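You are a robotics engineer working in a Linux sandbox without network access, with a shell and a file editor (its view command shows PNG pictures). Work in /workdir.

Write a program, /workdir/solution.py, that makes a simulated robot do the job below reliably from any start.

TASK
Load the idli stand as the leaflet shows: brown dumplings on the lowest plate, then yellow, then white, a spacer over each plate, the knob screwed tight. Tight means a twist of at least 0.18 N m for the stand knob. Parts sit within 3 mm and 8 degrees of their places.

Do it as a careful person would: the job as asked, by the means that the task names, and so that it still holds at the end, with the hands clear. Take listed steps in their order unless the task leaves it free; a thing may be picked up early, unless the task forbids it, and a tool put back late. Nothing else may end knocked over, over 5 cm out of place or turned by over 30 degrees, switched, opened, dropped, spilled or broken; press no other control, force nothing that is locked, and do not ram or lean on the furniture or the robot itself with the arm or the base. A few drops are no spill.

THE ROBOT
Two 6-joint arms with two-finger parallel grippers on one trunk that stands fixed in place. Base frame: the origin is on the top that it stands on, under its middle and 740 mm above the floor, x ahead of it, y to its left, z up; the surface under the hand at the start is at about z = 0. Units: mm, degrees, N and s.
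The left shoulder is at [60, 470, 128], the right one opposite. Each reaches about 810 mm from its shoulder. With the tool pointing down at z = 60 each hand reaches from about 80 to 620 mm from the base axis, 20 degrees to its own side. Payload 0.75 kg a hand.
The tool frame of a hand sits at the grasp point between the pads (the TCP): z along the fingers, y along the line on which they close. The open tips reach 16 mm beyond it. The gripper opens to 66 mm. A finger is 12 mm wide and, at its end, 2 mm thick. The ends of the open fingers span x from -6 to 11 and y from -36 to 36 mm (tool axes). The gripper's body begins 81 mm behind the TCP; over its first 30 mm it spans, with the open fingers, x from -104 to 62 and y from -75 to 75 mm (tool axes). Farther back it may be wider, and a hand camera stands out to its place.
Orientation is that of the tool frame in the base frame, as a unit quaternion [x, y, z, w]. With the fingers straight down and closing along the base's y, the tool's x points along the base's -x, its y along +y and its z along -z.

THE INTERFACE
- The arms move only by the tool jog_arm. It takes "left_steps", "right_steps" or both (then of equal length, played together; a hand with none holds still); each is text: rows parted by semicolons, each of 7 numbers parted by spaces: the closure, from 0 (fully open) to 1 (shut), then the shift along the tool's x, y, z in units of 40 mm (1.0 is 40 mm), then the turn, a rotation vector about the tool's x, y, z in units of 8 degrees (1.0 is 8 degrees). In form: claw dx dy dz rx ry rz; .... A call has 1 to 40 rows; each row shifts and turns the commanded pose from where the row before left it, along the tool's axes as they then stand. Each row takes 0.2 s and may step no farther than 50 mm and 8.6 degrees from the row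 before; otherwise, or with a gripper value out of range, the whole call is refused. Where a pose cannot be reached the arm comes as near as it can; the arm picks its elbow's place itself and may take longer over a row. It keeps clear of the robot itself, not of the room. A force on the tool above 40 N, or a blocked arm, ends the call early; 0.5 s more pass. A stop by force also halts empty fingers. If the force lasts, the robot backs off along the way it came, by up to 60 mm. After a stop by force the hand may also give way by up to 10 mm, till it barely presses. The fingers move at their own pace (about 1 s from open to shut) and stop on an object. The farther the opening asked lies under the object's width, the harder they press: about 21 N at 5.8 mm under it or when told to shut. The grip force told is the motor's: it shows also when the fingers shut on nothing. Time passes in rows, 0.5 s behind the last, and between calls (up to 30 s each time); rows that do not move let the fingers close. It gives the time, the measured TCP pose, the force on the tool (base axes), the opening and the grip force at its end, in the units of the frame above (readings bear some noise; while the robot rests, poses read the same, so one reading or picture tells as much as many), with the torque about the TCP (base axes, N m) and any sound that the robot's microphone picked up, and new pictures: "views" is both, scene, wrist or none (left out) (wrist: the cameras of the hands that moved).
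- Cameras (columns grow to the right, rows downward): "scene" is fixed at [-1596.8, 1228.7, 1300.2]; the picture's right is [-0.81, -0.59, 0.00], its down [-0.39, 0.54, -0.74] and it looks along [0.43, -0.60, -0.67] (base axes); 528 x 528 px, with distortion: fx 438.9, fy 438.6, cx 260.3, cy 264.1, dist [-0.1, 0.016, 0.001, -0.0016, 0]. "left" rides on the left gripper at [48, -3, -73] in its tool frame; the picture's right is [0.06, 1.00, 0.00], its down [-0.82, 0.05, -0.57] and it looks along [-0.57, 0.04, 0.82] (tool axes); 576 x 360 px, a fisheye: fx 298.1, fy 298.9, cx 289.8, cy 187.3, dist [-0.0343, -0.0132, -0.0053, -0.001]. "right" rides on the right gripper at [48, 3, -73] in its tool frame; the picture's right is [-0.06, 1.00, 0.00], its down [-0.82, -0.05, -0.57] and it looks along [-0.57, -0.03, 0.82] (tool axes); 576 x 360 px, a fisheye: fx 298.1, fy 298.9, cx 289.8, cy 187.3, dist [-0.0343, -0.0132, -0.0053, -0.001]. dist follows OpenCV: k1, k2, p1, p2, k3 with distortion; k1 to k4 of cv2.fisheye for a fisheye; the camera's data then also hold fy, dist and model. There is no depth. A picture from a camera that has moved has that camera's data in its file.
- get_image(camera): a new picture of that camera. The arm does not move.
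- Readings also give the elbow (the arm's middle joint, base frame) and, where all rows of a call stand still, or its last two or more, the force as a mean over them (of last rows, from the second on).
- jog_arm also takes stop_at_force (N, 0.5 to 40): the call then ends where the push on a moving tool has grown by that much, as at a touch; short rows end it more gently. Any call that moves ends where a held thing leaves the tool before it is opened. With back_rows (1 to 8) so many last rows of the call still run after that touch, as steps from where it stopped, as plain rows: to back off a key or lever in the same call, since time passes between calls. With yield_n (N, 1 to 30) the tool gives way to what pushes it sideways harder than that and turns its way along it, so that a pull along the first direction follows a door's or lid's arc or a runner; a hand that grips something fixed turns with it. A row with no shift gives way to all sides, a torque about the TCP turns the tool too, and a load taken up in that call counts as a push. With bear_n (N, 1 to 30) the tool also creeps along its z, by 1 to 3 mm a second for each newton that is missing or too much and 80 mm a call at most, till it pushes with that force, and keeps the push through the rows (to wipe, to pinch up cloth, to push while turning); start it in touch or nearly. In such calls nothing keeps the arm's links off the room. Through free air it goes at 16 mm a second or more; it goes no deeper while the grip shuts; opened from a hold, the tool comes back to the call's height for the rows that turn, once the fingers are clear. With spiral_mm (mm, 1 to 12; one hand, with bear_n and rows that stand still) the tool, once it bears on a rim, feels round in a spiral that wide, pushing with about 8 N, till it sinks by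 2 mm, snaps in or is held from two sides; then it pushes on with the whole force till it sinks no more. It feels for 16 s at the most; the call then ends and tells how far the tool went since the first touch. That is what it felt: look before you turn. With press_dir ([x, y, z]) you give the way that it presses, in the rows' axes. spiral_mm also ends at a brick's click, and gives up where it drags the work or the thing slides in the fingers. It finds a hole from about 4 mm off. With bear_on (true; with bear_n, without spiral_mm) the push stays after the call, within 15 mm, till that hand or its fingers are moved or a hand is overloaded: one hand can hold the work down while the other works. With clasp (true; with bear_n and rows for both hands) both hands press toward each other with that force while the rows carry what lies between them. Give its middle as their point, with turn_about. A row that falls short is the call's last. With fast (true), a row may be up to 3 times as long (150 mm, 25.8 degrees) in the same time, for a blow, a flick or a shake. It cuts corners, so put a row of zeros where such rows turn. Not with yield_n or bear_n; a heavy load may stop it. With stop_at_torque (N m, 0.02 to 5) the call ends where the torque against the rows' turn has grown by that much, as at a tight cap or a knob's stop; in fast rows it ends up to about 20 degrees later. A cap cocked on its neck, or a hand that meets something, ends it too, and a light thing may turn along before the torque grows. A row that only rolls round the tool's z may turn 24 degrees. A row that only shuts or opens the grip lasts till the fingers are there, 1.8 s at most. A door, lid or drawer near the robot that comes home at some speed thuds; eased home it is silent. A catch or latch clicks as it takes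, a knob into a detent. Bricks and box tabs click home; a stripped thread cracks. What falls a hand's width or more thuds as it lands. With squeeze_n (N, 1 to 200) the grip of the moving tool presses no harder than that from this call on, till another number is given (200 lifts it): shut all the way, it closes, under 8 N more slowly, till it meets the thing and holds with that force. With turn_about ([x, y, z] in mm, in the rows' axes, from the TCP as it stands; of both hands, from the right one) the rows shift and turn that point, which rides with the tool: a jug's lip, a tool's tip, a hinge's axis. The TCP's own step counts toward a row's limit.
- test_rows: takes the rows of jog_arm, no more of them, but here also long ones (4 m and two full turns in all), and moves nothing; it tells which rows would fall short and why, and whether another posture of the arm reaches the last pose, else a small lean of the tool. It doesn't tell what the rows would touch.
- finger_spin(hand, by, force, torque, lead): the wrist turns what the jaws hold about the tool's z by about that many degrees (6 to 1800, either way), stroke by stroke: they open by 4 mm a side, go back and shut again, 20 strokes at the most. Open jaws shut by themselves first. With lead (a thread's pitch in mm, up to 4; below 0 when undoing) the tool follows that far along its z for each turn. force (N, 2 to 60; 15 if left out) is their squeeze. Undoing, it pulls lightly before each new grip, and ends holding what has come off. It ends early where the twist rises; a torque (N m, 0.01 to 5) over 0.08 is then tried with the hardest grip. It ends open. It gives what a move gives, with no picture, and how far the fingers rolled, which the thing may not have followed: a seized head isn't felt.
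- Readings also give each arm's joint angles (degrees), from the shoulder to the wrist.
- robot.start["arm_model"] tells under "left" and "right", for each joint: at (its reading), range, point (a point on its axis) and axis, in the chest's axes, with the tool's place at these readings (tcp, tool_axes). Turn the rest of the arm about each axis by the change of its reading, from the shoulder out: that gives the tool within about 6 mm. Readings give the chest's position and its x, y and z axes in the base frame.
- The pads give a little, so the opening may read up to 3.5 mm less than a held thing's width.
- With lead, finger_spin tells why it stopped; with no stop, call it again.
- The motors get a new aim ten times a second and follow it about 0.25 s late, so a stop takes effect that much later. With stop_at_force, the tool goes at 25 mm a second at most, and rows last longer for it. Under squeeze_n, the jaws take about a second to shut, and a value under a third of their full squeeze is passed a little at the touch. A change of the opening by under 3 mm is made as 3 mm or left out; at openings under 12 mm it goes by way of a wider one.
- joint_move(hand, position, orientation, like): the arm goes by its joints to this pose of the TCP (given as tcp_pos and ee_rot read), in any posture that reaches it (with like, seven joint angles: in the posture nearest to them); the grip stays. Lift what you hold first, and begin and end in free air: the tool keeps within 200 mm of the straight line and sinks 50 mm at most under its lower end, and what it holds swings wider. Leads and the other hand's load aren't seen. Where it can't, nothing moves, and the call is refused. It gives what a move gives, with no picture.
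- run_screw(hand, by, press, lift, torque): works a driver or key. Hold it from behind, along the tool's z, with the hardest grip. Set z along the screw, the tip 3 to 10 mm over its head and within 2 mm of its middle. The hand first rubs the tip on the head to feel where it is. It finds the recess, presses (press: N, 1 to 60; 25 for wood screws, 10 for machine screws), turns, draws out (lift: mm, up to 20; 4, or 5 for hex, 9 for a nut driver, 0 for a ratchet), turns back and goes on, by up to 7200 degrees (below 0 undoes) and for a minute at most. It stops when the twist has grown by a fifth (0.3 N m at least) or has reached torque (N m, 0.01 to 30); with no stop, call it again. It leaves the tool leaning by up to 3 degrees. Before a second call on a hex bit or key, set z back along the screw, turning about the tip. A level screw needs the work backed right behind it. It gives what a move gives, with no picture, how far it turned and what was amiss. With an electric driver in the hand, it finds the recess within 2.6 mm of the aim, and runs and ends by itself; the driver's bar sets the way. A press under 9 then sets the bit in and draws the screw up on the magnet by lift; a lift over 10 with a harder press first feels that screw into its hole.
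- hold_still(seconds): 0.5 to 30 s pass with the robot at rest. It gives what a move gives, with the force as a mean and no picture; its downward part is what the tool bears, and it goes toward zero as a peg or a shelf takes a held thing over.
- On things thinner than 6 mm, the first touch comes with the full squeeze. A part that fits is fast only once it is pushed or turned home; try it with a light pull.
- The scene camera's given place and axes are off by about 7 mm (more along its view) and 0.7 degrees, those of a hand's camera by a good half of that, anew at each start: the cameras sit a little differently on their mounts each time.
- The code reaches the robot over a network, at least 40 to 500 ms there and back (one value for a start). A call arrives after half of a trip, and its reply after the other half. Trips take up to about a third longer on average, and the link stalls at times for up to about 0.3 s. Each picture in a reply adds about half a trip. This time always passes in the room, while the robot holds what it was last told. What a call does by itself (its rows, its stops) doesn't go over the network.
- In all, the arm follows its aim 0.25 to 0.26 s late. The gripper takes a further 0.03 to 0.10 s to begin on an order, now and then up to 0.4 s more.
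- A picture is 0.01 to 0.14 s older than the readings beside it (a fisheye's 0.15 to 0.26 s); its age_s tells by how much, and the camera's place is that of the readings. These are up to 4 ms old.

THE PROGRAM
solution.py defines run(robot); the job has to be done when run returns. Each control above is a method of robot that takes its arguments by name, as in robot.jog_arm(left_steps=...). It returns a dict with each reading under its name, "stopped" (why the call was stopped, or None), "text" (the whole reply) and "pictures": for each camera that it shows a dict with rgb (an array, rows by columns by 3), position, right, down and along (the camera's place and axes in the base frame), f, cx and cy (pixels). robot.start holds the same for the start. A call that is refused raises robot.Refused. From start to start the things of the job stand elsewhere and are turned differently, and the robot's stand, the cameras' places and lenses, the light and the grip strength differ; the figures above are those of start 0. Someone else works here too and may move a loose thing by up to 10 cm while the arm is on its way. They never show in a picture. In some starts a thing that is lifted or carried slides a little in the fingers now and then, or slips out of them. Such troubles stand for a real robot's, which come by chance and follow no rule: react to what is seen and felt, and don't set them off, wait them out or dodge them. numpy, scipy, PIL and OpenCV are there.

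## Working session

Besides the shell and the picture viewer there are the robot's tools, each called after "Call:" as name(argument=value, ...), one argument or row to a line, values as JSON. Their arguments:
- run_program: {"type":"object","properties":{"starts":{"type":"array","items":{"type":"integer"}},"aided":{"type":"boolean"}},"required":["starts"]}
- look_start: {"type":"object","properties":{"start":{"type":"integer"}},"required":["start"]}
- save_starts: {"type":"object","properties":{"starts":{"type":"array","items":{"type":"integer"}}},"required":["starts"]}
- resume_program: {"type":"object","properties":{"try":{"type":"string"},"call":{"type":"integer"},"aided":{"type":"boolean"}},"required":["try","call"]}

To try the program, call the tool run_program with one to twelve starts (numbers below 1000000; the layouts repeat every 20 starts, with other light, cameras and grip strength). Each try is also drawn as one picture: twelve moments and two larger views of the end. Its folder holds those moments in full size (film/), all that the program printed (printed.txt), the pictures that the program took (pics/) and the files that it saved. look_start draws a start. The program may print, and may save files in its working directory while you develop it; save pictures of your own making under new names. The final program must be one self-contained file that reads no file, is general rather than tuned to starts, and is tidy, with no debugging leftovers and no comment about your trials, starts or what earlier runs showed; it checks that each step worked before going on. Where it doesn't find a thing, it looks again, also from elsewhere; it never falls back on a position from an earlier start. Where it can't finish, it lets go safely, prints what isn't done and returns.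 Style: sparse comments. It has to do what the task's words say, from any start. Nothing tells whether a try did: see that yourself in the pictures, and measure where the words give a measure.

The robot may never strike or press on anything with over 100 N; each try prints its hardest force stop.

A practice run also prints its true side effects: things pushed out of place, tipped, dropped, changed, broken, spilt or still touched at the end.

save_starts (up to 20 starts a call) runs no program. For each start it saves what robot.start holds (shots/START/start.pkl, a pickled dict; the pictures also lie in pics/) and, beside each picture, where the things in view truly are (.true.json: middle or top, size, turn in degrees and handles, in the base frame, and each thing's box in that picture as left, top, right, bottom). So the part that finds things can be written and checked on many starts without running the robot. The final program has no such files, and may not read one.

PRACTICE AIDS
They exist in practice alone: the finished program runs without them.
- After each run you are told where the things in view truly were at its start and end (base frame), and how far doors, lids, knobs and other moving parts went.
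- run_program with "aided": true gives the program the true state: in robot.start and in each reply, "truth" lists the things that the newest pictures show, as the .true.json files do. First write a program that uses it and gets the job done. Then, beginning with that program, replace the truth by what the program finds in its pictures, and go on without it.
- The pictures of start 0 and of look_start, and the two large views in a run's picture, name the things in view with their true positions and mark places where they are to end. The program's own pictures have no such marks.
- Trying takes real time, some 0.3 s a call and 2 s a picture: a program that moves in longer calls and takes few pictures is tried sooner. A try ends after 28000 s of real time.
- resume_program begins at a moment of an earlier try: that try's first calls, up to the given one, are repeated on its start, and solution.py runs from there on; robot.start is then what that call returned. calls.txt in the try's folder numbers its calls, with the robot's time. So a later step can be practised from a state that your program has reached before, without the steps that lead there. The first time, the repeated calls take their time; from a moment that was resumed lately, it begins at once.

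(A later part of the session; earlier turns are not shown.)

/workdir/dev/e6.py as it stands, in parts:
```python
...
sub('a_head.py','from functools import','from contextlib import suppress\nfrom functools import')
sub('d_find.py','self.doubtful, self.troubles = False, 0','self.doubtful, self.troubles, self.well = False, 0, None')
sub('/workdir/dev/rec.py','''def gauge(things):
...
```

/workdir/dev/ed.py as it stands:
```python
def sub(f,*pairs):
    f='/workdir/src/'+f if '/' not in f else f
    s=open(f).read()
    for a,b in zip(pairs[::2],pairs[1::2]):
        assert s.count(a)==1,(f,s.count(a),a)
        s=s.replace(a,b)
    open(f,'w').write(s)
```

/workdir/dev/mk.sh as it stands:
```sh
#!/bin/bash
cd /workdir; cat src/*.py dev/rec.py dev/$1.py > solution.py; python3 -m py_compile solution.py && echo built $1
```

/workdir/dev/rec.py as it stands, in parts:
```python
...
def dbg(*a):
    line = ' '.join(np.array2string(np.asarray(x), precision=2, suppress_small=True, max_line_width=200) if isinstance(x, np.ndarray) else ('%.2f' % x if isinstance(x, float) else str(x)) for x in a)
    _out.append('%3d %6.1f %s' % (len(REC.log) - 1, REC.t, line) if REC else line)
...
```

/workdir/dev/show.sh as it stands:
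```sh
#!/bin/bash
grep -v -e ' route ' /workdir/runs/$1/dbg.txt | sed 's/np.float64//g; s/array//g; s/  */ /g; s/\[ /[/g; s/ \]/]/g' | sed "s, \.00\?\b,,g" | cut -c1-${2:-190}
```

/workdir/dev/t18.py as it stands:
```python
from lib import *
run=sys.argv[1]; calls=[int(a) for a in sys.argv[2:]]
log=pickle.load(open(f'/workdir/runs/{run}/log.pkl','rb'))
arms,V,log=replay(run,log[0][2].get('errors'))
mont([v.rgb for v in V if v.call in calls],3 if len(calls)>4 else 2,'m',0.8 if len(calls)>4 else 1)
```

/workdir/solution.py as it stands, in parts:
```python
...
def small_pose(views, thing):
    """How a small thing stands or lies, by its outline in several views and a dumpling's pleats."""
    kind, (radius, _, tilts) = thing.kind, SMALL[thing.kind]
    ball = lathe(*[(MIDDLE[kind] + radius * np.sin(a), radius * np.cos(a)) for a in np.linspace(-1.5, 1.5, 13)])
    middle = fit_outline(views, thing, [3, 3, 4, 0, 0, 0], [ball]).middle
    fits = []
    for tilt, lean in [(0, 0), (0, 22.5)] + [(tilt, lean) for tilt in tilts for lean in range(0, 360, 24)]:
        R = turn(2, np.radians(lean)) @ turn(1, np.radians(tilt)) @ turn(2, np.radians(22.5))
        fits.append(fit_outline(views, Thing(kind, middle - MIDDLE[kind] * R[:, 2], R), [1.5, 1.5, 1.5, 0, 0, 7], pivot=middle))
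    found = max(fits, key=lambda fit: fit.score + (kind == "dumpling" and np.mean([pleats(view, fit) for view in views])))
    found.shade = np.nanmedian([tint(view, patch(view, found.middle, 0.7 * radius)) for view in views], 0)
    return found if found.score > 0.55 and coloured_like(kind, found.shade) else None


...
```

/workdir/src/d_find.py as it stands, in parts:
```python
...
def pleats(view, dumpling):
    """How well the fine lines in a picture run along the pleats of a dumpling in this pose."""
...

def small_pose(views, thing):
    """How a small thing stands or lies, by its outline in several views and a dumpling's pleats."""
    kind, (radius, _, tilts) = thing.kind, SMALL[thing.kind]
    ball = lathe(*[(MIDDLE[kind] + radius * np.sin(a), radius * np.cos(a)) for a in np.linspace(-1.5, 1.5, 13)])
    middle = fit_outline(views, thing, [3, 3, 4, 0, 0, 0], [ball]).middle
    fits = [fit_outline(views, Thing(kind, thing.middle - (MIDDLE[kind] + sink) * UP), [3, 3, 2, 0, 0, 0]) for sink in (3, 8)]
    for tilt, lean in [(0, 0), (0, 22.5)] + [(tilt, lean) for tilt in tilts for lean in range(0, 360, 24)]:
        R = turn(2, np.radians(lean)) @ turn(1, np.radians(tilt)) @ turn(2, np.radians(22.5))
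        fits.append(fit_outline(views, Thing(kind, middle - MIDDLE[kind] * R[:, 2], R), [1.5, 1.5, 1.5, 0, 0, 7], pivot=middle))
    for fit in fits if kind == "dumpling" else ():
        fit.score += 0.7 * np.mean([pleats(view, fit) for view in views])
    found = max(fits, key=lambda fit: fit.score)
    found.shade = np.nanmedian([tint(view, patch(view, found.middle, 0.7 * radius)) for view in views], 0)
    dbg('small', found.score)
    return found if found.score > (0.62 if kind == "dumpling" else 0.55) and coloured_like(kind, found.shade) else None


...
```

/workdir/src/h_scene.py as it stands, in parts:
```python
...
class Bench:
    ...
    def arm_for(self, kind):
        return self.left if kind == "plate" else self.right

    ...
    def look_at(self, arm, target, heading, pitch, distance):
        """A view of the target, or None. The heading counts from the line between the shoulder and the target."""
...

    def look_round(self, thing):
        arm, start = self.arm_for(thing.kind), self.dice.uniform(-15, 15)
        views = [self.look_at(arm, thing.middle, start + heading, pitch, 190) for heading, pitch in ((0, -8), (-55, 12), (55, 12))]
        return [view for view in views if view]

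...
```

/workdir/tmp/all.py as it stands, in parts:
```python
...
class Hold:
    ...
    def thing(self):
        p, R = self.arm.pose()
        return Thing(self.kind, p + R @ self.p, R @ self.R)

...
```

View /workdir/tmp/m.png

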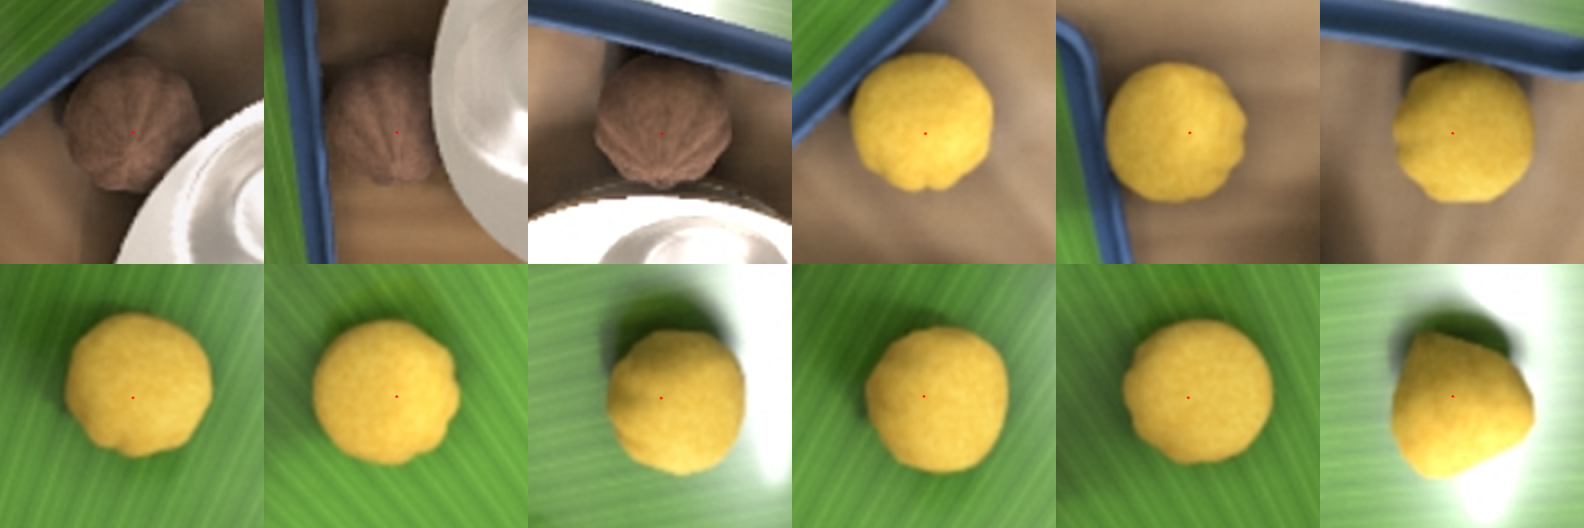

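```bash
cd /workdir/dev; cat > e.py <<'E'
from ed import sub
sub('d_find.py','''    for fit in fits if kind == "dumpling" else ():
        fit.score += 0.7 * np.mean([pleats(view, fit) for view in views])
''','''    for fit in fits:
        if kind == "dumpling" and not fit.lying:
            fit.score += 0.8 * (np.mean([pleats(view, fit) for view in views]) - 0.2)
''','''found.score > (0.62 if kind == "dumpling" else 0.55) and''','''found.score > 0.55 and''',
'''by its outline in several views and a dumpling's pleats.''','''by its outline in several views and the pleats of an upright dumpling.''')
sub('h_scene.py','''    def look_round(self, thing):
        arm, start = self.arm_for(thing.kind), self.dice.uniform(-15, 15)
        views = [self.look_at(arm, thing.middle, start + heading, pitch, 190) for heading, pitch in ((0, -8), (-55, 12), (55, 12))]
''','''    def look_round(self, thing, sides=((0, -8), (-55, 12), (55, 12))):
        arm, start = self.arm_for(thing.kind), self.dice.uniform(-15, 15)
        views = [self.look_at(arm, thing.middle, start + heading, pitch, 190) for heading, pitch in sides]
''','''(views, thing)
        dbg('examine',''','''(views, thing)
        if found and found.lying and thing.kind == "dumpling":
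            views += self.look_round(found, ((115, 20), (-115, 20)))
            found = small_pose(views, found)
        dbg('examine',''')
E
python3 e.py; cat ed.py; cat res.sh; cat x6.py; grep -n "SNAP" ../runs/034_start118/dbg.txt | sed -n 1,14p; grep -n -E "SETBACK|examine|INJECT|stand up" ../runs/034_start118/dbg.txt | head -8 | cut -c1-200
```

```text
def sub(f,*pairs):
    f='/workdir/src/'+f if '/' not in f else f
    s=open(f).read()
    for a,b in zip(pairs[::2],pairs[1::2]):
        assert s.count(a)==1,(f,s.count(a),a)
        s=s.replace(a,b)
    open(f,'w').write(s)
#!/bin/bash
# res.sh RUN CALL 'python code using job'
cd /workdir; python3 - "$@" <<'P'
import sys,pickle,base64
run,call=sys.argv[1],int(sys.argv[2]); code=sys.argv[3] if len(sys.argv)>3 else 'job.work(); job.retire()'
blob=base64.b64encode(pickle.load(open(f'runs/{run}/snaps.pkl','rb'))[call]).decode()
body='\n'.join('    '+l for l in code.split('\n'))
open('dev/xr.py','w').write(f'def _go(r):\n    job = restore(r, "{blob}", {call})\n{body}\ndef run(robot): dev_run(robot, _go)\n')
P
dev/mk.sh xr
_send = Arm.send
INJ = dict(hold=None, rows=0, count={}, plan={}, due=None)
def _inject(self, commands, **options):
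    hold = self.hold
    if hold and self.closure == 1 and not options and hold.kind != 'stand':
        if INJ['hold'] is not hold:
            n = INJ['count'][hold.kind] = INJ['count'].get(hold.kind, 0) + 1
            INJ.update(hold=hold, rows=0, due=INJ['plan'].get((hold.kind, n)))
        if INJ['due'] is not None and len(commands) > 3:
            k = max(INJ['due'] - INJ['rows'], 1)
            INJ['rows'] += len(commands)
            if k <= min(len(commands), 36):
                k = min(k, len(commands) - 2); INJ['due'] = None
                steps = self.steps(np.vstack([self.command, commands[:k + 2]]))
                o = 1 - (self.width + 9) / 66.1
                rows = [(1 if i < k else o, *s) for i, s in enumerate(steps)] + [(o,) + (0,) * 6] * 2 + [(1,) + (0,) * 6]
                self.note(self.robot.jog_arm(**{self.side + '_steps': '; '.join(' '.join('%.5f' % v for v in r) for r in rows)}))
                self.note(self.robot.hold_still(seconds=0.5)); self.restart()
                dbg('INJECT', hold.kind, hold.thing().p)
                raise Trouble('injected drop')
    return _send(self, commands, **options)
Arm.send = _inject
def _plan(robot):
    dice = np.random.default_rng(int(abs(sum(robot.start['left_ft_force'][:2]) * 100)) + int(abs(robot.start['right_tcp_pos'][0] * 10)) + SALT)
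    for kind, most in (('plate', 3), ('dumpling', 5), ('dumpling', 11), ('spacer', 3), ('knob', 1)):
        INJ['plan'][(kind, int(dice.integers(1, most + 1)))] = int(dice.integers(4, 30))
    dbg('PLAN', INJ['plan'])
SALT = 0
_run = run
_print = print
def print(*a):
    if not str(a[0]).startswith(('Setback', 'The plate sl', 'The dumpling sl', 'The spacer sl', 'The knob sl')): _print(*a)
def run(robot): dev_run(robot, lambda r: (_plan(r), _run(r)))
24: 51   75.4 SNAP 51 1
42: 76  120.4 SNAP 76 1
48: 89  138.1 SNAP 89 1
74:127  193.2 SNAP 127 2
93:156  232.0 SNAP 156 3
108:179  267.6 SNAP 179 4
123:205  316.3 SNAP 205 5
145:240  370.6 SNAP 240 6
169:280  421.8 SNAP 280 7
183:301  457.3 SNAP 301 7
189:314  476.1 SNAP 314 7
207:342  515.1 SNAP 342 8
222:364  551.4 SNAP 364 9
233:382  581.7 SNAP 382 9
40: 73  115.5 INJECT plate [276.55  79.98 156.94]
41: 73  115.5 SETBACK injected drop 
47: 89  138.1 examine plate [273.83  92.98   4.  ] 3 [274.1   93.68  12.  ] 12.00 8.26 32.57 12 [0. 0. 0.] T(0.2 0.1 0.1 y1 t9)
181:298  452.2 INJECT dumpling [ 237.11 -110.75  135.98]
182:298  452.2 SETBACK injected drop 
188:314  476.1 examine dumpling [ 206.69 -158.52    7.8 ] 3 [ 217.14 -162.6    27.92] 2.28 128.00 -194.33 0.79 [ 5.07  0.19 -0.82] T(6.2 3.4 -2.4 t128)
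223:364  551.4 stand up dumpling 128.00 -194.33 38.80 65.00 0 [ 285.92 -300.09    4.  ] -40.00 0
237:394  599.6 examine dumpling [ 279.04 -308.44   32.18] 3 [ 279.35 -292.5    29.79] 4.16 128.00 -49.25 0.85 [ 5.14  0.17 -0.8 ] T(-0.3 0.3 -0.3 t128)
```

```bash
cd /workdir; dev/res.sh 034_start118 314; sed -n 1,80p dev/rec.py | cut -c1-220
```

```text
built xr
import pickle as _pickle, time as _time, traceback as _tb
class Rec:
    def __init__(s, robot):
        s.r = robot; s.start = robot.start; s.Refused = robot.Refused; s.log = [('start', {}, robot.start)]; s.t = 0; s.base = 0; s.truth = robot.start.get('truth')
    def __getattr__(s, n):
        f = getattr(s.r, n)
        def g(**kw):
            d = f(**kw); s.log.append((n, kw, d)); s.t = d.get('t', s.t); s.truth = d.get('truth') or s.truth; return d
        return g
    def save(s): _pickle.dump(s.log, open('log.pkl', 'wb'))
_out = []
def dbg(*a):
    line = ' '.join(np.array2string(np.asarray(x), precision=2, suppress_small=True, max_line_width=200) if isinstance(x, np.ndarray) else ('%.2f' % x if isinstance(x, float) else str(x)) for x in a)
    _out.append('%3d %6.1f %s' % (len(REC.log) - 1, REC.t, line) if REC else line)
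REC = None
def dev_run(robot, fn):
    global REC
    REC = Rec(robot)
    try: fn(REC)
    except Exception: dbg(_tb.format_exc()); print(_tb.format_exc()[-600:])
    finally:
        REC.save(); open('dbg.txt', 'w').write('\n'.join(_out) + '\n')
_MID = {'stand': 92, 'plate': 14, 'spacer': 11, 'knob': 11.5, 'dumpling': 18.7}
_G = [1 + 0j, 0j]
def _kind(t): return next((k for k in ('knob', 'stand', 'plate', 'spacer', 'dumpling') if k in t['name']), None)
def _mine(t):
    c = _G[0] * complex(*t['centre'][:2]) + _G[1]; return np.array([c.real, c.imag, t['centre'][2]])
def gauge(job):
    things = job.loose + job.stack
    REC.log[0][2]['errors'] = {'left': job.left.errors, 'right': job.right.errors}
    first = {}
    for n, kw, d in REC.log:
        for t in d.get('truth') or []: first[(t['name'], tuple(t['centre']))] = t
    A = []
    for th in things:
        T = [t for t in first.values() if _kind(t) == th.kind]
        if T:
            t = min(T, key=lambda t: norm(np.array(t['centre'][:2]) - th.p[:2]))
            if norm(np.array(t['centre'][:2]) - th.p[:2]) < 14: A.append((complex(*t['centre'][:2]), complex(*th.p[:2])))
    if len(A) > 3:
        A = np.array(A); _G[:] = np.linalg.lstsq(np.c_[A[:, 0], np.ones(len(A))], A[:, 1], rcond=None)[0]
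    dbg('survey', {k: sum(t.kind == k for t in things) for k in _MID}, 'matched', len(A), 'cast', job.cast)
def tr(thing):
    T = [t for t in REC.truth or [] if _kind(t) == thing.kind]
    c = thing.at([0, 0, _MID[thing.kind]])
    if not T: return 'T?'
    t = min(T, key=lambda t: norm(_mine(t) - c)); e = _mine(t) - c
    yaw = ' y%.0f' % wrap(t['yaw'] + 90 - thing.yaw + np.degrees(np.angle(_G[0])), 120) if thing.kind == 'plate' else ''
    return 'T(%.1f %.1f %.1f%s t%d)' % (*e, yaw, t['tilt']) if norm(e) < 130 else 'T?'
def seated(d, plate):
    try:
        T = REC.truth
        D = min((t for t in T if 'dumpl' in t['name']), key=lambda t: norm(np.array(t['centre']) - d.p - [0, 0, 19]))
        P = min((t for t in T if 'plate' in t['name']), key=lambda t: norm(np.array(t['centre']) - plate.p - [0, 0, 14]))
        W = np.array(P['centre']) + WELLS @ turn(2, np.radians(P['yaw'] + 90)).T
        e = min((np.array(D['centre']) - w for w in W), key=norm)
        return '%s off %.1f %.1f z %d tilt %d' % (D['name'][:5], e[0], e[1], D['centre'][2], D['tilt'])
    except Exception: return '?'
_snaps = {}
def _plain(t): return t and dict(vars(t))
def _thing(d):
    if not d: return None
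    t = Thing(d['kind'], d['p']); vars(t).update(d); return t
def snap(job):
    if job.left.hold or job.right.hold or not job.places: return
    state = {k: v for k, v in vars(job).items() if k not in ('robot', 'left', 'right', 'views', 'loose', 'stack', 'places', 'dismissed')}
    _snaps[len(REC.log) - 1 + REC.base] = _pickle.dumps(dict(state=state, G=list(_G), loose=[_plain(t) for t in job.loose], stack=[_plain(t) for t in job.stack], places=[_plain(t) for t in job.places],
        arms={a.side: {k: getattr(a, k) for k in ('errors', 'closure', 'command', 'goal', 'way')} for a in (job.left, job.right)}))
    dbg('SNAP', len(REC.log) - 1 + REC.base, len(job.stack))
    _pickle.dump(_snaps, open('snaps.pkl', 'wb'))
def restore(robot, blob, base):
    import base64
    s = _pickle.loads(base64.b64decode(blob)); job = Job(robot); vars(job).update(s['state']); _G[:] = s['G']; REC.base = base
    job.loose, job.stack, job.places = ([_thing(d) for d in s[k]] for k in ('loose', 'stack', 'places'))
    for a in (job.left, job.right): vars(a).update(s['arms'][a.side])
    REC.log[0][2]['errors'] = {'left': job.left.errors, 'right': job.right.errors}
    return job

def knobs():
    if not REC.truth: return ""
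```

Call:
resume_program(
  try="034_start118",
  call=314,
  aided=true,
)

```text
start 118: the program ran to its end; ended at 1421 s after 620 calls; force stops 0; side effects: none; picture: runs/035_start118/film.png
truly, at the start (base frame, mm): idli stand middle [281.0, -51.0, 92.0], turned -108.0 degrees; idli plate middle [250.0, 165.0, 18.0], turned -89.0 degrees; brass spacer middle [416.0, -207.0, 15.0], turned -89.0 degrees; brown dumpling middle [209.0, -229.0, 23.0], turned -89.0 degrees; brown dumpling middle [280.0, -303.0, 23.0], turned -89.0 degrees; brown dumpling middle [351.0, -376.0, 23.0], turned -89.0 degrees; idli plate middle [246.0, 329.0, 18.0], turned -89.0 degrees; brass spacer middle [417.0, -262.0, 15.0], turned -89.0 degrees; yellow dumpling middle [278.0, -228.0, 23.0], turned -89.0 degrees; yellow dumpling middle [349.0, -301.0, 23.0], turned -89.0 degrees; yellow dumpling middle [213.0, -379.0, 23.0], turned -89.0 degrees; idli plate middle [390.0, 250.0, 18.0], turned -89.0 degrees; brass spacer middle [419.0, -317.0, 15.0], turned -89.0 degrees; white dumpling middle [347.0, -226.0, 23.0], turned -89.0 degrees; white dumpling middle [211.0, -304.0, 23.0], turned -89.0 degrees; white dumpling middle [282.0, -378.0, 23.0], turned -89.0 degrees
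truly, at the end (base frame, mm): idli stand middle [282.0, -53.0, 92.0], turned -115.0 degrees; idli plate middle [282.0, -53.0, 34.0], turned -7.0 degrees; brown dumpling middle [249.0, -29.0, 41.0], turned -39.0 degrees; idli plate middle [282.0, -54.0, 134.0], turned -10.0 degrees; yellow dumpling middle [288.0, -12.0, 91.0], turned 163.0 degrees; idli plate middle [282.0, -53.0, 84.0], turned -68.0 degrees; brass spacer middle [282.0, -54.0, 159.0], turned -104.0 degrees; white dumpling middle [321.0, -40.0, 141.0], turned -89.0 degrees; white dumpling middle [251.0, -28.0, 141.0], turned -110.0 degrees; white dumpling middle [275.0, -95.0, 141.0], turned -50.0 degrees; stand knob middle [282.0, -53.0, 181.0], turned 152.0 degrees; blue tray middle [313.0, -302.0, 7.0], turned -89.0 degrees; green tray middle [319.0, 249.0, 7.0], turned -89.0 degrees
```

```bash
cd /workdir; cat dev/ev.sh; grep -E "SETBACK|examine|INJECT|stand up|leave dump|small" runs/035_start118/dbg.txt | head -20 | cut -c1-220; cat runs/035_start118/printed.txt
```

```text
#!/bin/bash
./show.sh $1 ${2:-170} | grep -E "INJECT|SETBACK|examine|stand up|HALT|no view|Traceback|Error|poor|draw short" | awk '{k=$3 $4 $5 $6 $7 $8; if(k==last && $3=="SETBACK"){n++} else {if(n) print "   x" n; n=0; print}; last=k} END{if(n) print "   x" n}'
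 21  508.2 leave dumpling [-0.35  0.38  1.81] miss [-0.31  0.46  0.  ] T(0.1 0.5 -0.3 t1)
 46  549.1 leave dumpling [-0.2  -0.03 -0.69] miss [-0.08  0.04 -0.68] T(0.6 0.5 -0.2 t2)
 50  553.3 stand up dumpling 128.00 -194.33 38.80 65.00 0 [ 285.92 -300.09    4.  ] -40.00 0
 65  579.8 leave dumpling [ 279.4  -308.97   30.78] miss [-0.91  0.63 -0.  ] T(-0.3 -7.1 2.7 t128)
 79  600.6 small 0.84
 85  613.5 small 0.84
 85  613.5 examine dumpling [ 279.4  -308.97   30.78] 5 [ 276.98 -292.64   29.77] 4.13 128.00 -46.96 0.84 [ 5.03  0.18 -0.81] T(-0.4 0.1 -0.3 t128)
 85  613.5 stand up dumpling 128.00 -46.96 44.71 -45.00 0 [ 285.92 -300.09    4.  ] 40.00 0
 98  635.6 leave dumpling [ 277.31 -306.71   31.8 ] miss [ 0.45 -0.27 -0.  ] T(0.1 2.9 -1.4 t127)
112  654.4 small 0.87
118  667.3 small 0.83
118  667.3 examine dumpling [ 277.31 -306.71   31.8 ] 5 [ 278.65 -305.04   29.79] 4.16 128.00 40.15 0.83 [ 5.07  0.18 -0.8 ] T(-0.3 0.2 -0.3 t128)
118  667.3 stand up dumpling 128.00 40.15 -4.67 40.00 -46 [ 285.92 -300.09    4.  ] -105.00 52
131  696.1 leave dumpling [ 287.39 -293.2    13.13] miss [-0.18  0.12  0.65] T(0.4 1.9 -0.3 t30)
146  722.3 small 1.08
146  722.3 examine dumpling [ 287.39 -293.2    13.13] 3 [ 288.41 -290.21    5.3 ] 5.30 0.00 -22.50 1.08 [ 4.99  0.18 -0.8 ] T(0.2 -0.1 -1.0 t0)
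162  745.4 leave dumpling [ 0.26 -0.32  1.28] miss [ 0.33 -0.13 -0.  ] T(0.1 -0.5 -0.0 t0)
175  760.7 leave dumpling [0.42 0.66 4.11] miss [0.38 0.6  0.12] T(-1.3 0.1 0.4 t0)
285  899.6 leave dumpling [ 0.72 -0.   -0.45] miss [ 0.69  0.11 -0.45] T(0.0 -0.5 0.7 t1)
310  933.0 leave dumpling [0.51 0.81 0.41] miss [0.46 0.67 0.  ] T(-0.7 0.3 2.0 t1)
```

```bash
cd /workdir; sed -i 's/^SALT = 0/SALT = 1/' dev/x6.py; dev/mk.sh x6
```

```text
built x6
```

Call:
run_program(
  starts=[127,128,122,125],
  aided=true,
)

```text
start 127: the program ran to its end; ended at 1749 s after 1083 calls; force stops 0; side effects: none; picture: runs/036_start127/film.png
truly, at the start (base frame, mm): idli stand middle [308.0, -72.0, 92.0], turned -87.0 degrees; idli plate middle [249.0, 113.0, 18.0], turned -90.0 degrees; brass spacer middle [423.0, -231.0, 15.0], turned -90.0 degrees; brown dumpling middle [216.0, -249.0, 23.0], turned -90.0 degrees; brown dumpling middle [285.0, -324.0, 23.0], turned -90.0 degrees; brown dumpling middle [355.0, -398.0, 23.0], turned -90.0 degrees; idli plate middle [249.0, 277.0, 18.0], turned -90.0 degrees; brass spacer middle [423.0, -286.0, 15.0], turned -90.0 degrees; yellow dumpling middle [285.0, -249.0, 23.0], turned -90.0 degrees; yellow dumpling middle [354.0, -323.0, 23.0], turned -90.0 degrees; yellow dumpling middle [217.0, -399.0, 23.0], turned -90.0 degrees; idli plate middle [391.0, 195.0, 18.0], turned -90.0 degrees; white dumpling middle [354.0, -248.0, 23.0], turned -90.0 degrees; white dumpling middle [216.0, -324.0, 23.0], turned -90.0 degrees; white dumpling middle [286.0, -399.0, 23.0], turned -90.0 degrees; stand knob middle [424.0, -406.0, 16.0], turned -90.0 degrees
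truly, at the end (base frame, mm): idli stand middle [308.0, -77.0, 92.0], turned 146.0 degrees; idli plate middle [308.0, -77.0, 34.0], turned -128.0 degrees; brown dumpling middle [275.0, -52.0, 41.0], turned 80.0 degrees; idli plate middle [307.0, -77.0, 134.0], turned -130.0 degrees; yellow dumpling middle [313.0, -36.0, 91.0], turned 52.0 degrees; idli plate middle [307.0, -77.0, 84.0], turned 171.0 degrees; brass spacer middle [308.0, -78.0, 159.0], turned 116.0 degrees; white dumpling middle [300.0, -116.0, 141.0], turned 149.0 degrees; white dumpling middle [346.0, -63.0, 141.0], turned 81.0 degrees; white dumpling middle [276.0, -50.0, 141.0], turned -169.0 degrees; stand knob middle [308.0, -77.0, 181.0], turned 61.0 degrees; blue tray middle [318.0, -319.0, 7.0], turned -90.0 degrees; green tray middle [320.0, 195.0, 7.0], turned -90.0 degrees; leaflet middle [571.0, -85.0, 133.0], turned -90.0 degrees; yellow tray middle [155.0, 690.0, 18.0], turned -90.0 degrees
The stand is loaded and its knob is tight.

start 128: the program ran to its end; ended at 1408 s after 940 calls; force stops 0; side effects: none; picture: runs/036_start128/film.png
truly, at the start (base frame, mm): idli stand middle [327.0, -74.0, 92.0], turned -88.0 degrees; idli plate middle [249.0, 113.0, 18.0], turned -90.0 degrees; brown dumpling middle [218.0, -250.0, 23.0], turned -90.0 degrees; brown dumpling middle [287.0, -325.0, 23.0], turned -90.0 degrees; brown dumpling middle [356.0, -400.0, 23.0], turned -90.0 degrees; idli plate middle [249.0, 277.0, 18.0], turned -90.0 degrees; brass spacer middle [425.0, -288.0, 15.0], turned -90.0 degrees; yellow dumpling middle [287.0, -250.0, 23.0], turned -90.0 degrees; yellow dumpling middle [356.0, -325.0, 23.0], turned -90.0 degrees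; yellow dumpling middle [218.0, -400.0, 23.0], turned -90.0 degrees; idli plate middle [391.0, 195.0, 18.0], turned -90.0 degrees; brass spacer middle [425.0, -343.0, 15.0], turned -90.0 degrees; white dumpling middle [356.0, -250.0, 23.0], turned -90.0 degrees; white dumpling middle [218.0, -325.0, 23.0], turned -90.0 degrees; white dumpling middle [287.0, -400.0, 23.0], turned -90.0 degrees; stand knob middle [425.0, -408.0, 16.0], turned -90.0 degrees
truly, at the end (base frame, mm): idli stand middle [331.0, -72.0, 92.0], turned -89.0 degrees; idli plate middle [332.0, -72.0, 34.0], turned -63.0 degrees; brass spacer middle [331.0, -72.0, 159.0], turned -149.0 degrees; brown dumpling middle [333.0, -30.0, 42.0], turned -88.0 degrees; brown dumpling middle [366.0, -95.0, 42.0], turned -86.0 degrees; idli plate middle [331.0, -72.0, 134.0], turned -64.0 degrees; yellow dumpling middle [298.0, -47.0, 92.0], turned -133.0 degrees; yellow dumpling middle [328.0, -113.0, 91.0], turned 179.0 degrees; idli plate middle [331.0, -72.0, 84.0], turned 115.0 degrees; white dumpling middle [333.0, -32.0, 142.0], turned -52.0 degrees; white dumpling middle [365.0, -97.0, 142.0], turned -148.0 degrees; white dumpling middle [294.0, -90.0, 141.0], turned -60.0 degrees; stand knob middle [330.0, -102.0, 147.0], turned -33.0 degrees; blue tray middle [320.0, -325.0, 7.0], turned -90.0 degrees; green tray middle [320.0, 195.0, 7.0], turned -90.0 degrees; leaflet middle [571.0, -85.0, 133.0], turned -90.0 degrees
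Not done: tightening the knob, the last check.

start 122: the program ran to its end; ended at 1500 s after 1082 calls; force stops 0; side effects: none; picture: runs/036_start122/film.png
truly, at the start (base frame, mm): idli stand middle [354.0, 32.0, 92.0], turned -103.0 degrees; idli plate middle [299.0, 213.0, 18.0], turned -90.0 degrees; brass spacer middle [475.0, -133.0, 15.0], turned -90.0 degrees; brown dumpling middle [268.0, -150.0, 23.0], turned -90.0 degrees; brown dumpling middle [337.0, -225.0, 23.0], turned -90.0 degrees; brown dumpling middle [406.0, -300.0, 23.0], turned -90.0 degrees; idli plate middle [299.0, 377.0, 18.0], turned -90.0 degrees; brass spacer middle [475.0, -188.0, 15.0], turned -90.0 degrees; yellow dumpling middle [337.0, -150.0, 23.0], turned -90.0 degrees; yellow dumpling middle [406.0, -225.0, 23.0], turned -90.0 degrees; yellow dumpling middle [268.0, -300.0, 23.0], turned -90.0 degrees; idli plate middle [441.0, 295.0, 18.0], turned -90.0 degrees; brass spacer middle [475.0, -243.0, 15.0], turned -90.0 degrees; white dumpling middle [406.0, -150.0, 23.0], turned -90.0 degrees; white dumpling middle [268.0, -225.0, 23.0], turned -90.0 degrees; white dumpling middle [337.0, -300.0, 23.0], turned -90.0 degrees
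truly, at the end (base frame, mm): idli stand middle [253.0, -29.0, 92.0], turned -172.0 degrees; idli plate middle [253.0, -29.0, 34.0], turned -133.0 degrees; brown dumpling middle [244.0, -70.0, 41.0], turned 163.0 degrees; brown dumpling middle [222.0, -1.0, 41.0], turned 18.0 degrees; idli plate middle [253.0, -29.0, 134.0], turned -136.0 degrees; yellow dumpling middle [262.0, 11.0, 91.0], turned 137.0 degrees; yellow dumpling middle [215.0, -41.0, 91.0], turned -130.0 degrees; idli plate middle [253.0, -30.0, 84.0], turned 167.0 degrees; brass spacer middle [252.0, -29.0, 159.0], turned 169.0 degrees; white dumpling middle [292.0, -19.0, 141.0], turned -139.0 degrees; white dumpling middle [241.0, -68.0, 141.0], turned 141.0 degrees; white dumpling middle [224.0, 0.0, 141.0], turned -159.0 degrees; stand knob middle [253.0, -29.0, 181.0], turned 130.0 degrees; green tray middle [370.0, 295.0, 7.0], turned -90.0 degrees; blue tray middle [370.0, -225.0, 7.0], turned -90.0 degrees
The stand is loaded and its knob is tight.

start 125: the program ran to its end; ended at 2372 s after 1491 calls; force stops 0; side effects: none; picture: runs/036_start125/film.png
truly, at the start (base frame, mm): idli stand middle [327.0, -14.0, 92.0], turned -101.0 degrees; idli plate middle [299.0, 213.0, 18.0], turned -90.0 degrees; brown dumpling middle [260.0, -167.0, 23.0], turned -88.0 degrees; brown dumpling middle [331.0, -239.0, 23.0], turned -88.0 degrees; brown dumpling middle [403.0, -311.0, 23.0], turned -88.0 degrees; idli plate middle [299.0, 377.0, 18.0], turned -90.0 degrees; brass spacer middle [468.0, -196.0, 15.0], turned -88.0 degrees; yellow dumpling middle [328.0, -164.0, 23.0], turned -88.0 degrees; yellow dumpling middle [400.0, -236.0, 23.0], turned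 -88.0 degrees; yellow dumpling middle [266.0, -317.0, 23.0], turned -88.0 degrees; idli plate middle [441.0, 295.0, 18.0], turned -90.0 degrees; brass spacer middle [470.0, -251.0, 15.0], turned -88.0 degrees; white dumpling middle [397.0, -161.0, 23.0], turned -88.0 degrees; white dumpling middle [263.0, -242.0, 23.0], turned -88.0 degrees; white dumpling middle [335.0, -314.0, 23.0], turned -88.0 degrees; stand knob middle [473.0, -316.0, 16.0], turned -88.0 degrees
truly, at the end (base frame, mm): idli stand middle [294.0, -42.0, 92.0], turned -101.0 degrees; idli plate middle [293.0, -43.0, 34.0], turned 0.0 degrees; brown dumpling middle [258.0, -23.0, 42.0], turned -28.0 degrees; idli plate middle [293.0, -43.0, 134.0], turned 1.0 degrees; yellow dumpling middle [296.0, -3.0, 92.0], turned 46.0 degrees; yellow dumpling middle [257.0, -62.0, 92.0], turned -85.0 degrees; idli plate middle [293.0, -43.0, 84.0], turned -61.0 degrees; brass spacer middle [470.0, -251.0, 15.0], turned -88.0 degrees; white dumpling middle [314.0, -23.0, 140.0], turned -125.0 degrees; white dumpling middle [263.0, -242.0, 23.0], turned -88.0 degrees; white dumpling middle [334.0, -314.0, 23.0], turned -88.0 degrees; stand knob middle [473.0, -316.0, 16.0], turned -88.0 degrees; green tray middle [370.0, 295.0, 7.0], turned -90.0 degrees; blue tray middle [364.0, -238.0, 7.0], turned -88.0 degrees
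Not done: white, white, white, spacer, knob, tightening the knob, the last check.
```

```bash
cd /workdir/dev; ./ev.sh 036_start128 200 | cut -c1-200; echo; ./ev.sh 036_start125 200 | cut -c1-200
```

```text
216 330.6 INJECT spacer [405.28 -195.05 90.06]
216 330.6 SETBACK injected drop 
232 354.9 examine spacer [412.72 -223.01 4.5] 3 [413.06 -233.22 13.16] 3.66 90.00 89.08 0.90 [4.73 0.25 -0.9] T(0.5 0.3 -0.2 t90)
286 427.6 INJECT plate [384.58 164.07 81.09]
286 427.6 SETBACK injected drop 
302 452.9 examine plate [387.19 174.97 4.] 3 [387.49 174.95 3.36] 3.36 0.16 -160.78 12 [0. 0. 0.] T(-0.8 -0.3 0.6 y-0 t0)
358 534.8 INJECT dumpling [288.73 -249.12 49.39]
358 534.8 SETBACK injected drop 
374 558.8 examine dumpling [285.9 -249.02 7.8] 3 [287.7 -249.87 4.71] 4.71 0.00 -22.50 0.97 [5.05 0.22 -0.89] T(0.3 0.3 -0.4 t0)
636 922.4 stand up spacer 90.00 89.08 43.08 -90.00 0 [290.8 -398.25 4.] -90.00 0
668 974.1 examine spacer [290.7 -407.92 16.36] 3 [290.53 -385.84 13.34] 3.84 90.00 -90.10 0.87 [4.74 0.23 -0.94] T(0.2 0.4 -0.3 t90)
668 974.1 stand up spacer 90.00 -90.10 44.79 -90.00 -20 [221.72 -399.03 4.] 20.00 -20
697 1025.9 examine spacer [211.38 -402.94 15.82] 3 [211.94 -403.08 13.69] 4.19 90.00 19.45 0.88 [4.77 0.2 -0.93] T(-0.6 -0.4 -0.7 t90)
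697 1025.9 stand up spacer 90.00 19.45 28.18 20.00 -38 [221.72 -399.03 4.] -95.00 52
728 1083.8 examine spacer [222.9 -399.49 7.01] 3 [222.85 -398.48 4.11] 4.11 0.00 2.11 0.89 [4.36 0.03 -0.93] T(-0.1 -0.3 -0.1 t0)
785 1158.9 INJECT knob [333.64 -71.88 198.82]
785 1158.9 SETBACK injected drop 
802 1184.7 SETBACK the knob is not on the rod 
   x8

285 436.9 INJECT dumpling [324.74 -166.86 48.02]
285 436.9 SETBACK injected drop 
301 463.8 examine dumpling [323. -165.54 7.8] 3 [323.2 -167.1 5.17] 5.17 0.00 -22.50 1.03 [5.03 0.21 -0.84] T(0.4 0.6 -0.9 t0)
417 636.3 INJECT spacer [287.7 -44.89 188.8]
417 636.3 SETBACK injected drop 
443 676.5 INJECT plate [292.13 125.01 162.17]
443 676.5 SETBACK injected drop 
459 699.2 examine plate [292.78 150.84 4.] 3 [292.22 150.72 8.92] 8.92 7.97 -201.68 12 [0. 0. 0.] T(-0.6 0.4 0.2 y-0 t8)
518 782.4 INJECT dumpling [326.33 -23. 154.99]
518 782.4 SETBACK injected drop 
534 805.7 examine dumpling [318.65 -15.22 128.8] 3
570 864.8 no view right [140. 52.44 10.] -29.51 -8 270
583 886.5 SETBACK a dumpling is not to be found 
584 888.5 draw short 2 [24.16 17.42 9.48 1.01 -8.08 -17.96 -28.85 -41.11 -55.42 -73.28 -100.3 -428.58 -427.39 -426.19 -425.]
622 954.8 no view right [140. 60.02 10.] -30.67 -8 270
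635 975.4 SETBACK a dumpling is not to be found 
636 977.5 draw short 4 [29.3 28.75 21.38 13.59 5.31 -3.54 -13.12 -23.59 -35.27 -48.66 -64.8 -86.6 -146.49 -433.55 -432.37]
675 1046.3 no view right [140. 60.02 10.] -36.31 -8 270
688 1066.1 SETBACK a dumpling is not to be found 
689 1068.2 draw short 4 [29.41 27.97 20.56 12.73 4.41 -4.51 -14.16 -24.74 -36.56 -50.16 -66.67 -89.43 -177.55 -433.74 -432.56]
730 1133.6 no view right [140. 60.02 10.] -35.35 -8 270
743 1154.6 SETBACK a dumpling is not to be found 
744 1156.7 draw short 4 [29.5 29.63 22.3 14.56 6.34 -2.45 -11.94 -22.3 -33.83 -46.99 -62.74 -83.57 -128.71 -433.35 -432.17]
784 1225.5 no view right [140. 60.02 10.] -41.10 -8 270
797 1245.7 SETBACK a dumpling is not to be found 
798 1247.8 draw short 5 [29.3 29.95 30.09 22.73 14.96 6.7 -2.12 -11.65 -22.06 -33.64 -46.87 -62.7 -83.7 -130.18 -430.97]
837 1309.6 no view right [140. 60.02 10.] -31.60 -8 270
850 1330.1 SETBACK a dumpling is not to be found 
851 1332.2 draw short 5 [29.3 29.95 30.06 22.7 14.93 6.67 -2.16 -11.69 -22.1 -33.68 -46.92 -62.77 -83.78 -130.6 -430.97]
871 1366.2 examine dumpling [315.69 -28.31 128.8] 3
899 1408.9 no view right [140. 60.02 10.] -47.42 -8 270
912 1429.1 SETBACK a dumpling is not to be found 
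913 1431.2 draw short 4 [31.34 31.99 25.31 17.72 9.68 1.11 -8.11 -18.13 -29.19 -41.67 -56.3 -74.71 -103.59 -432.82 -431.64]
933 1468.1 examine dumpling [314.52 -28. 128.8] 3
961 1511.1 no view right [140. 46.93 10.] -33.54 -8 270
973 1529.1 SETBACK a dumpling is not to be found 
1015 1599.4 no view right [140. 47.25 10.] -47.39 -8 270
1027 1618.2 SETBACK a dumpling is not to be found 
1069 1690.6 no view right [140. 47.25 10.] -41.14 -8 270
1082 1709.9 SETBACK a dumpling is not to be found 
   x1
1179 1873.4 no view right [140. 47.25 10.] -44.55 -8 270
1193 1894.4 SETBACK a dumpling is not to be found 
1214 1931.5 examine dumpling [312.81 -28.87 128.8] 3
1258 2001.2 SETBACK a dumpling is not to be found 
   x1
1360 2156.8 no view right [140. 46.37 10.] -48.24 -8 270
1372 2174.7 SETBACK a dumpling is not to be found 
   x2
```

```bash
cd /workdir/dev; grep -n -A22 "INJECT knob" ../runs/036_start128/dbg.txt | cut -c1-200; python3 t18.py 036_start128 790 794 799 802; cp ../tmp/m.png ../tmp/m1.png; grep -E "^5(2|3)[0-9]" ../runs/036_start125/dbg.txt | cut -c1-160;  python3 t18.py 036_start125 523 526 530 534 537 540
```

```text
471:785 1158.9 INJECT knob [333.64 -71.88 198.82]
472-785 1158.9 SETBACK injected drop 
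473-787 1162.2 SNAP 787 16
474-787 1162.2 route right 2 [ 303.68 -114.06  306.7    55.6    12.  ]
475-791 1166.7 on rod knob [0.82 0.55 5.42] 0.26 1.00 2.98 [ 5.55  0.02 -0.08] T(-1.8 -30.0 -46.9 t86)
476-791 1166.7 route right 2 [ 338.29 -122.95  306.7    95.6    12.  ]
477-794 1170.4 on rod knob [-0.71 -0.07  1.73] 0.55 1.00 42.61 [ 5.41  0.06 -0.12] T(-0.3 -29.4 -43.2 t86)
478-794 1170.4 SNAP 794 17
479-794 1170.4 route left 2 [250. 330. 250. -35.   0.]
480-795 1173.2 route right 2 [ 311.68 -102.44  271.06   55.6     0.  ]
481-798 1176.6 sight right plate [-0.18  0.    0.  ] 0.71 1.00 26.31 11 -0.17 T(0.1 0.4 0.0 y-0 t0)
482-799 1178.2 route right 2 [332.92 -70.91 239.   185.63   0.  ]
483-802 1184.7 on rod knob [-0.33 -1.23  1.47] 0.27 1.00 21.13 [ 5.08  0.07 -0.14] T(-0.4 -28.3 -43.0 t86)
484-802 1184.7 SETBACK the knob is not on the rod 
485-804 1188.3 SNAP 804 16
486-804 1188.3 route right 2 [ 303.43 -114.04  306.7    55.63   12.  ]
487-808 1195.0 on rod knob [0.77 0.72 5.5 ] 0.30 1.00 28.13 [ 5.43  0.05 -0.09] T(-1.5 -30.3 -47.0 t86)
488-808 1195.0 route right 2 [ 338.05 -122.91  306.7    95.63   12.  ]
489-811 1198.7 on rod knob [-0.36 -0.37  0.68] 0.53 1.00 0.03 [ 5.42  0.05 -0.11] T(-0.4 -29.2 -42.2 t86)
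490-811 1198.7 SNAP 811 17
491-811 1198.7 route left 1 [250. 330. 250. -35.   0.]
492-811 1198.7 route right 2 [ 311.5  -102.45  271.06   55.62    0.  ]
493-814 1202.4 sight right plate [0.19 0.02 0.  ] 0.71 1.00 26.26 12 -0.12 T(-0.1 0.5 0.0 y0 t0)
521  787.5 SNAP 521 12
521  787.5 route right 2 [261.48 -56.17 288.04  27.23  -2.  ]
525  792.1 route right 2 [299.73 -60.29 233.12  67.23  -8.  ]
528  796.1 route right 2 [278.24 -23.98 240.72  12.23  12.  ]
531  800.3 route right 2 [340.71 -50.2  240.72 122.23  12.  ]
534  805.7 small 0.53
534  805.7 examine dumpling [318.65 -15.22 128.8 ] 3
534  805.7 route right 2 [326.15 -95.74 288.04  89.86  -2.  ]
537  809.9 route right 2 [375.22 -24.48 185.23   1.57   4.  ]
```

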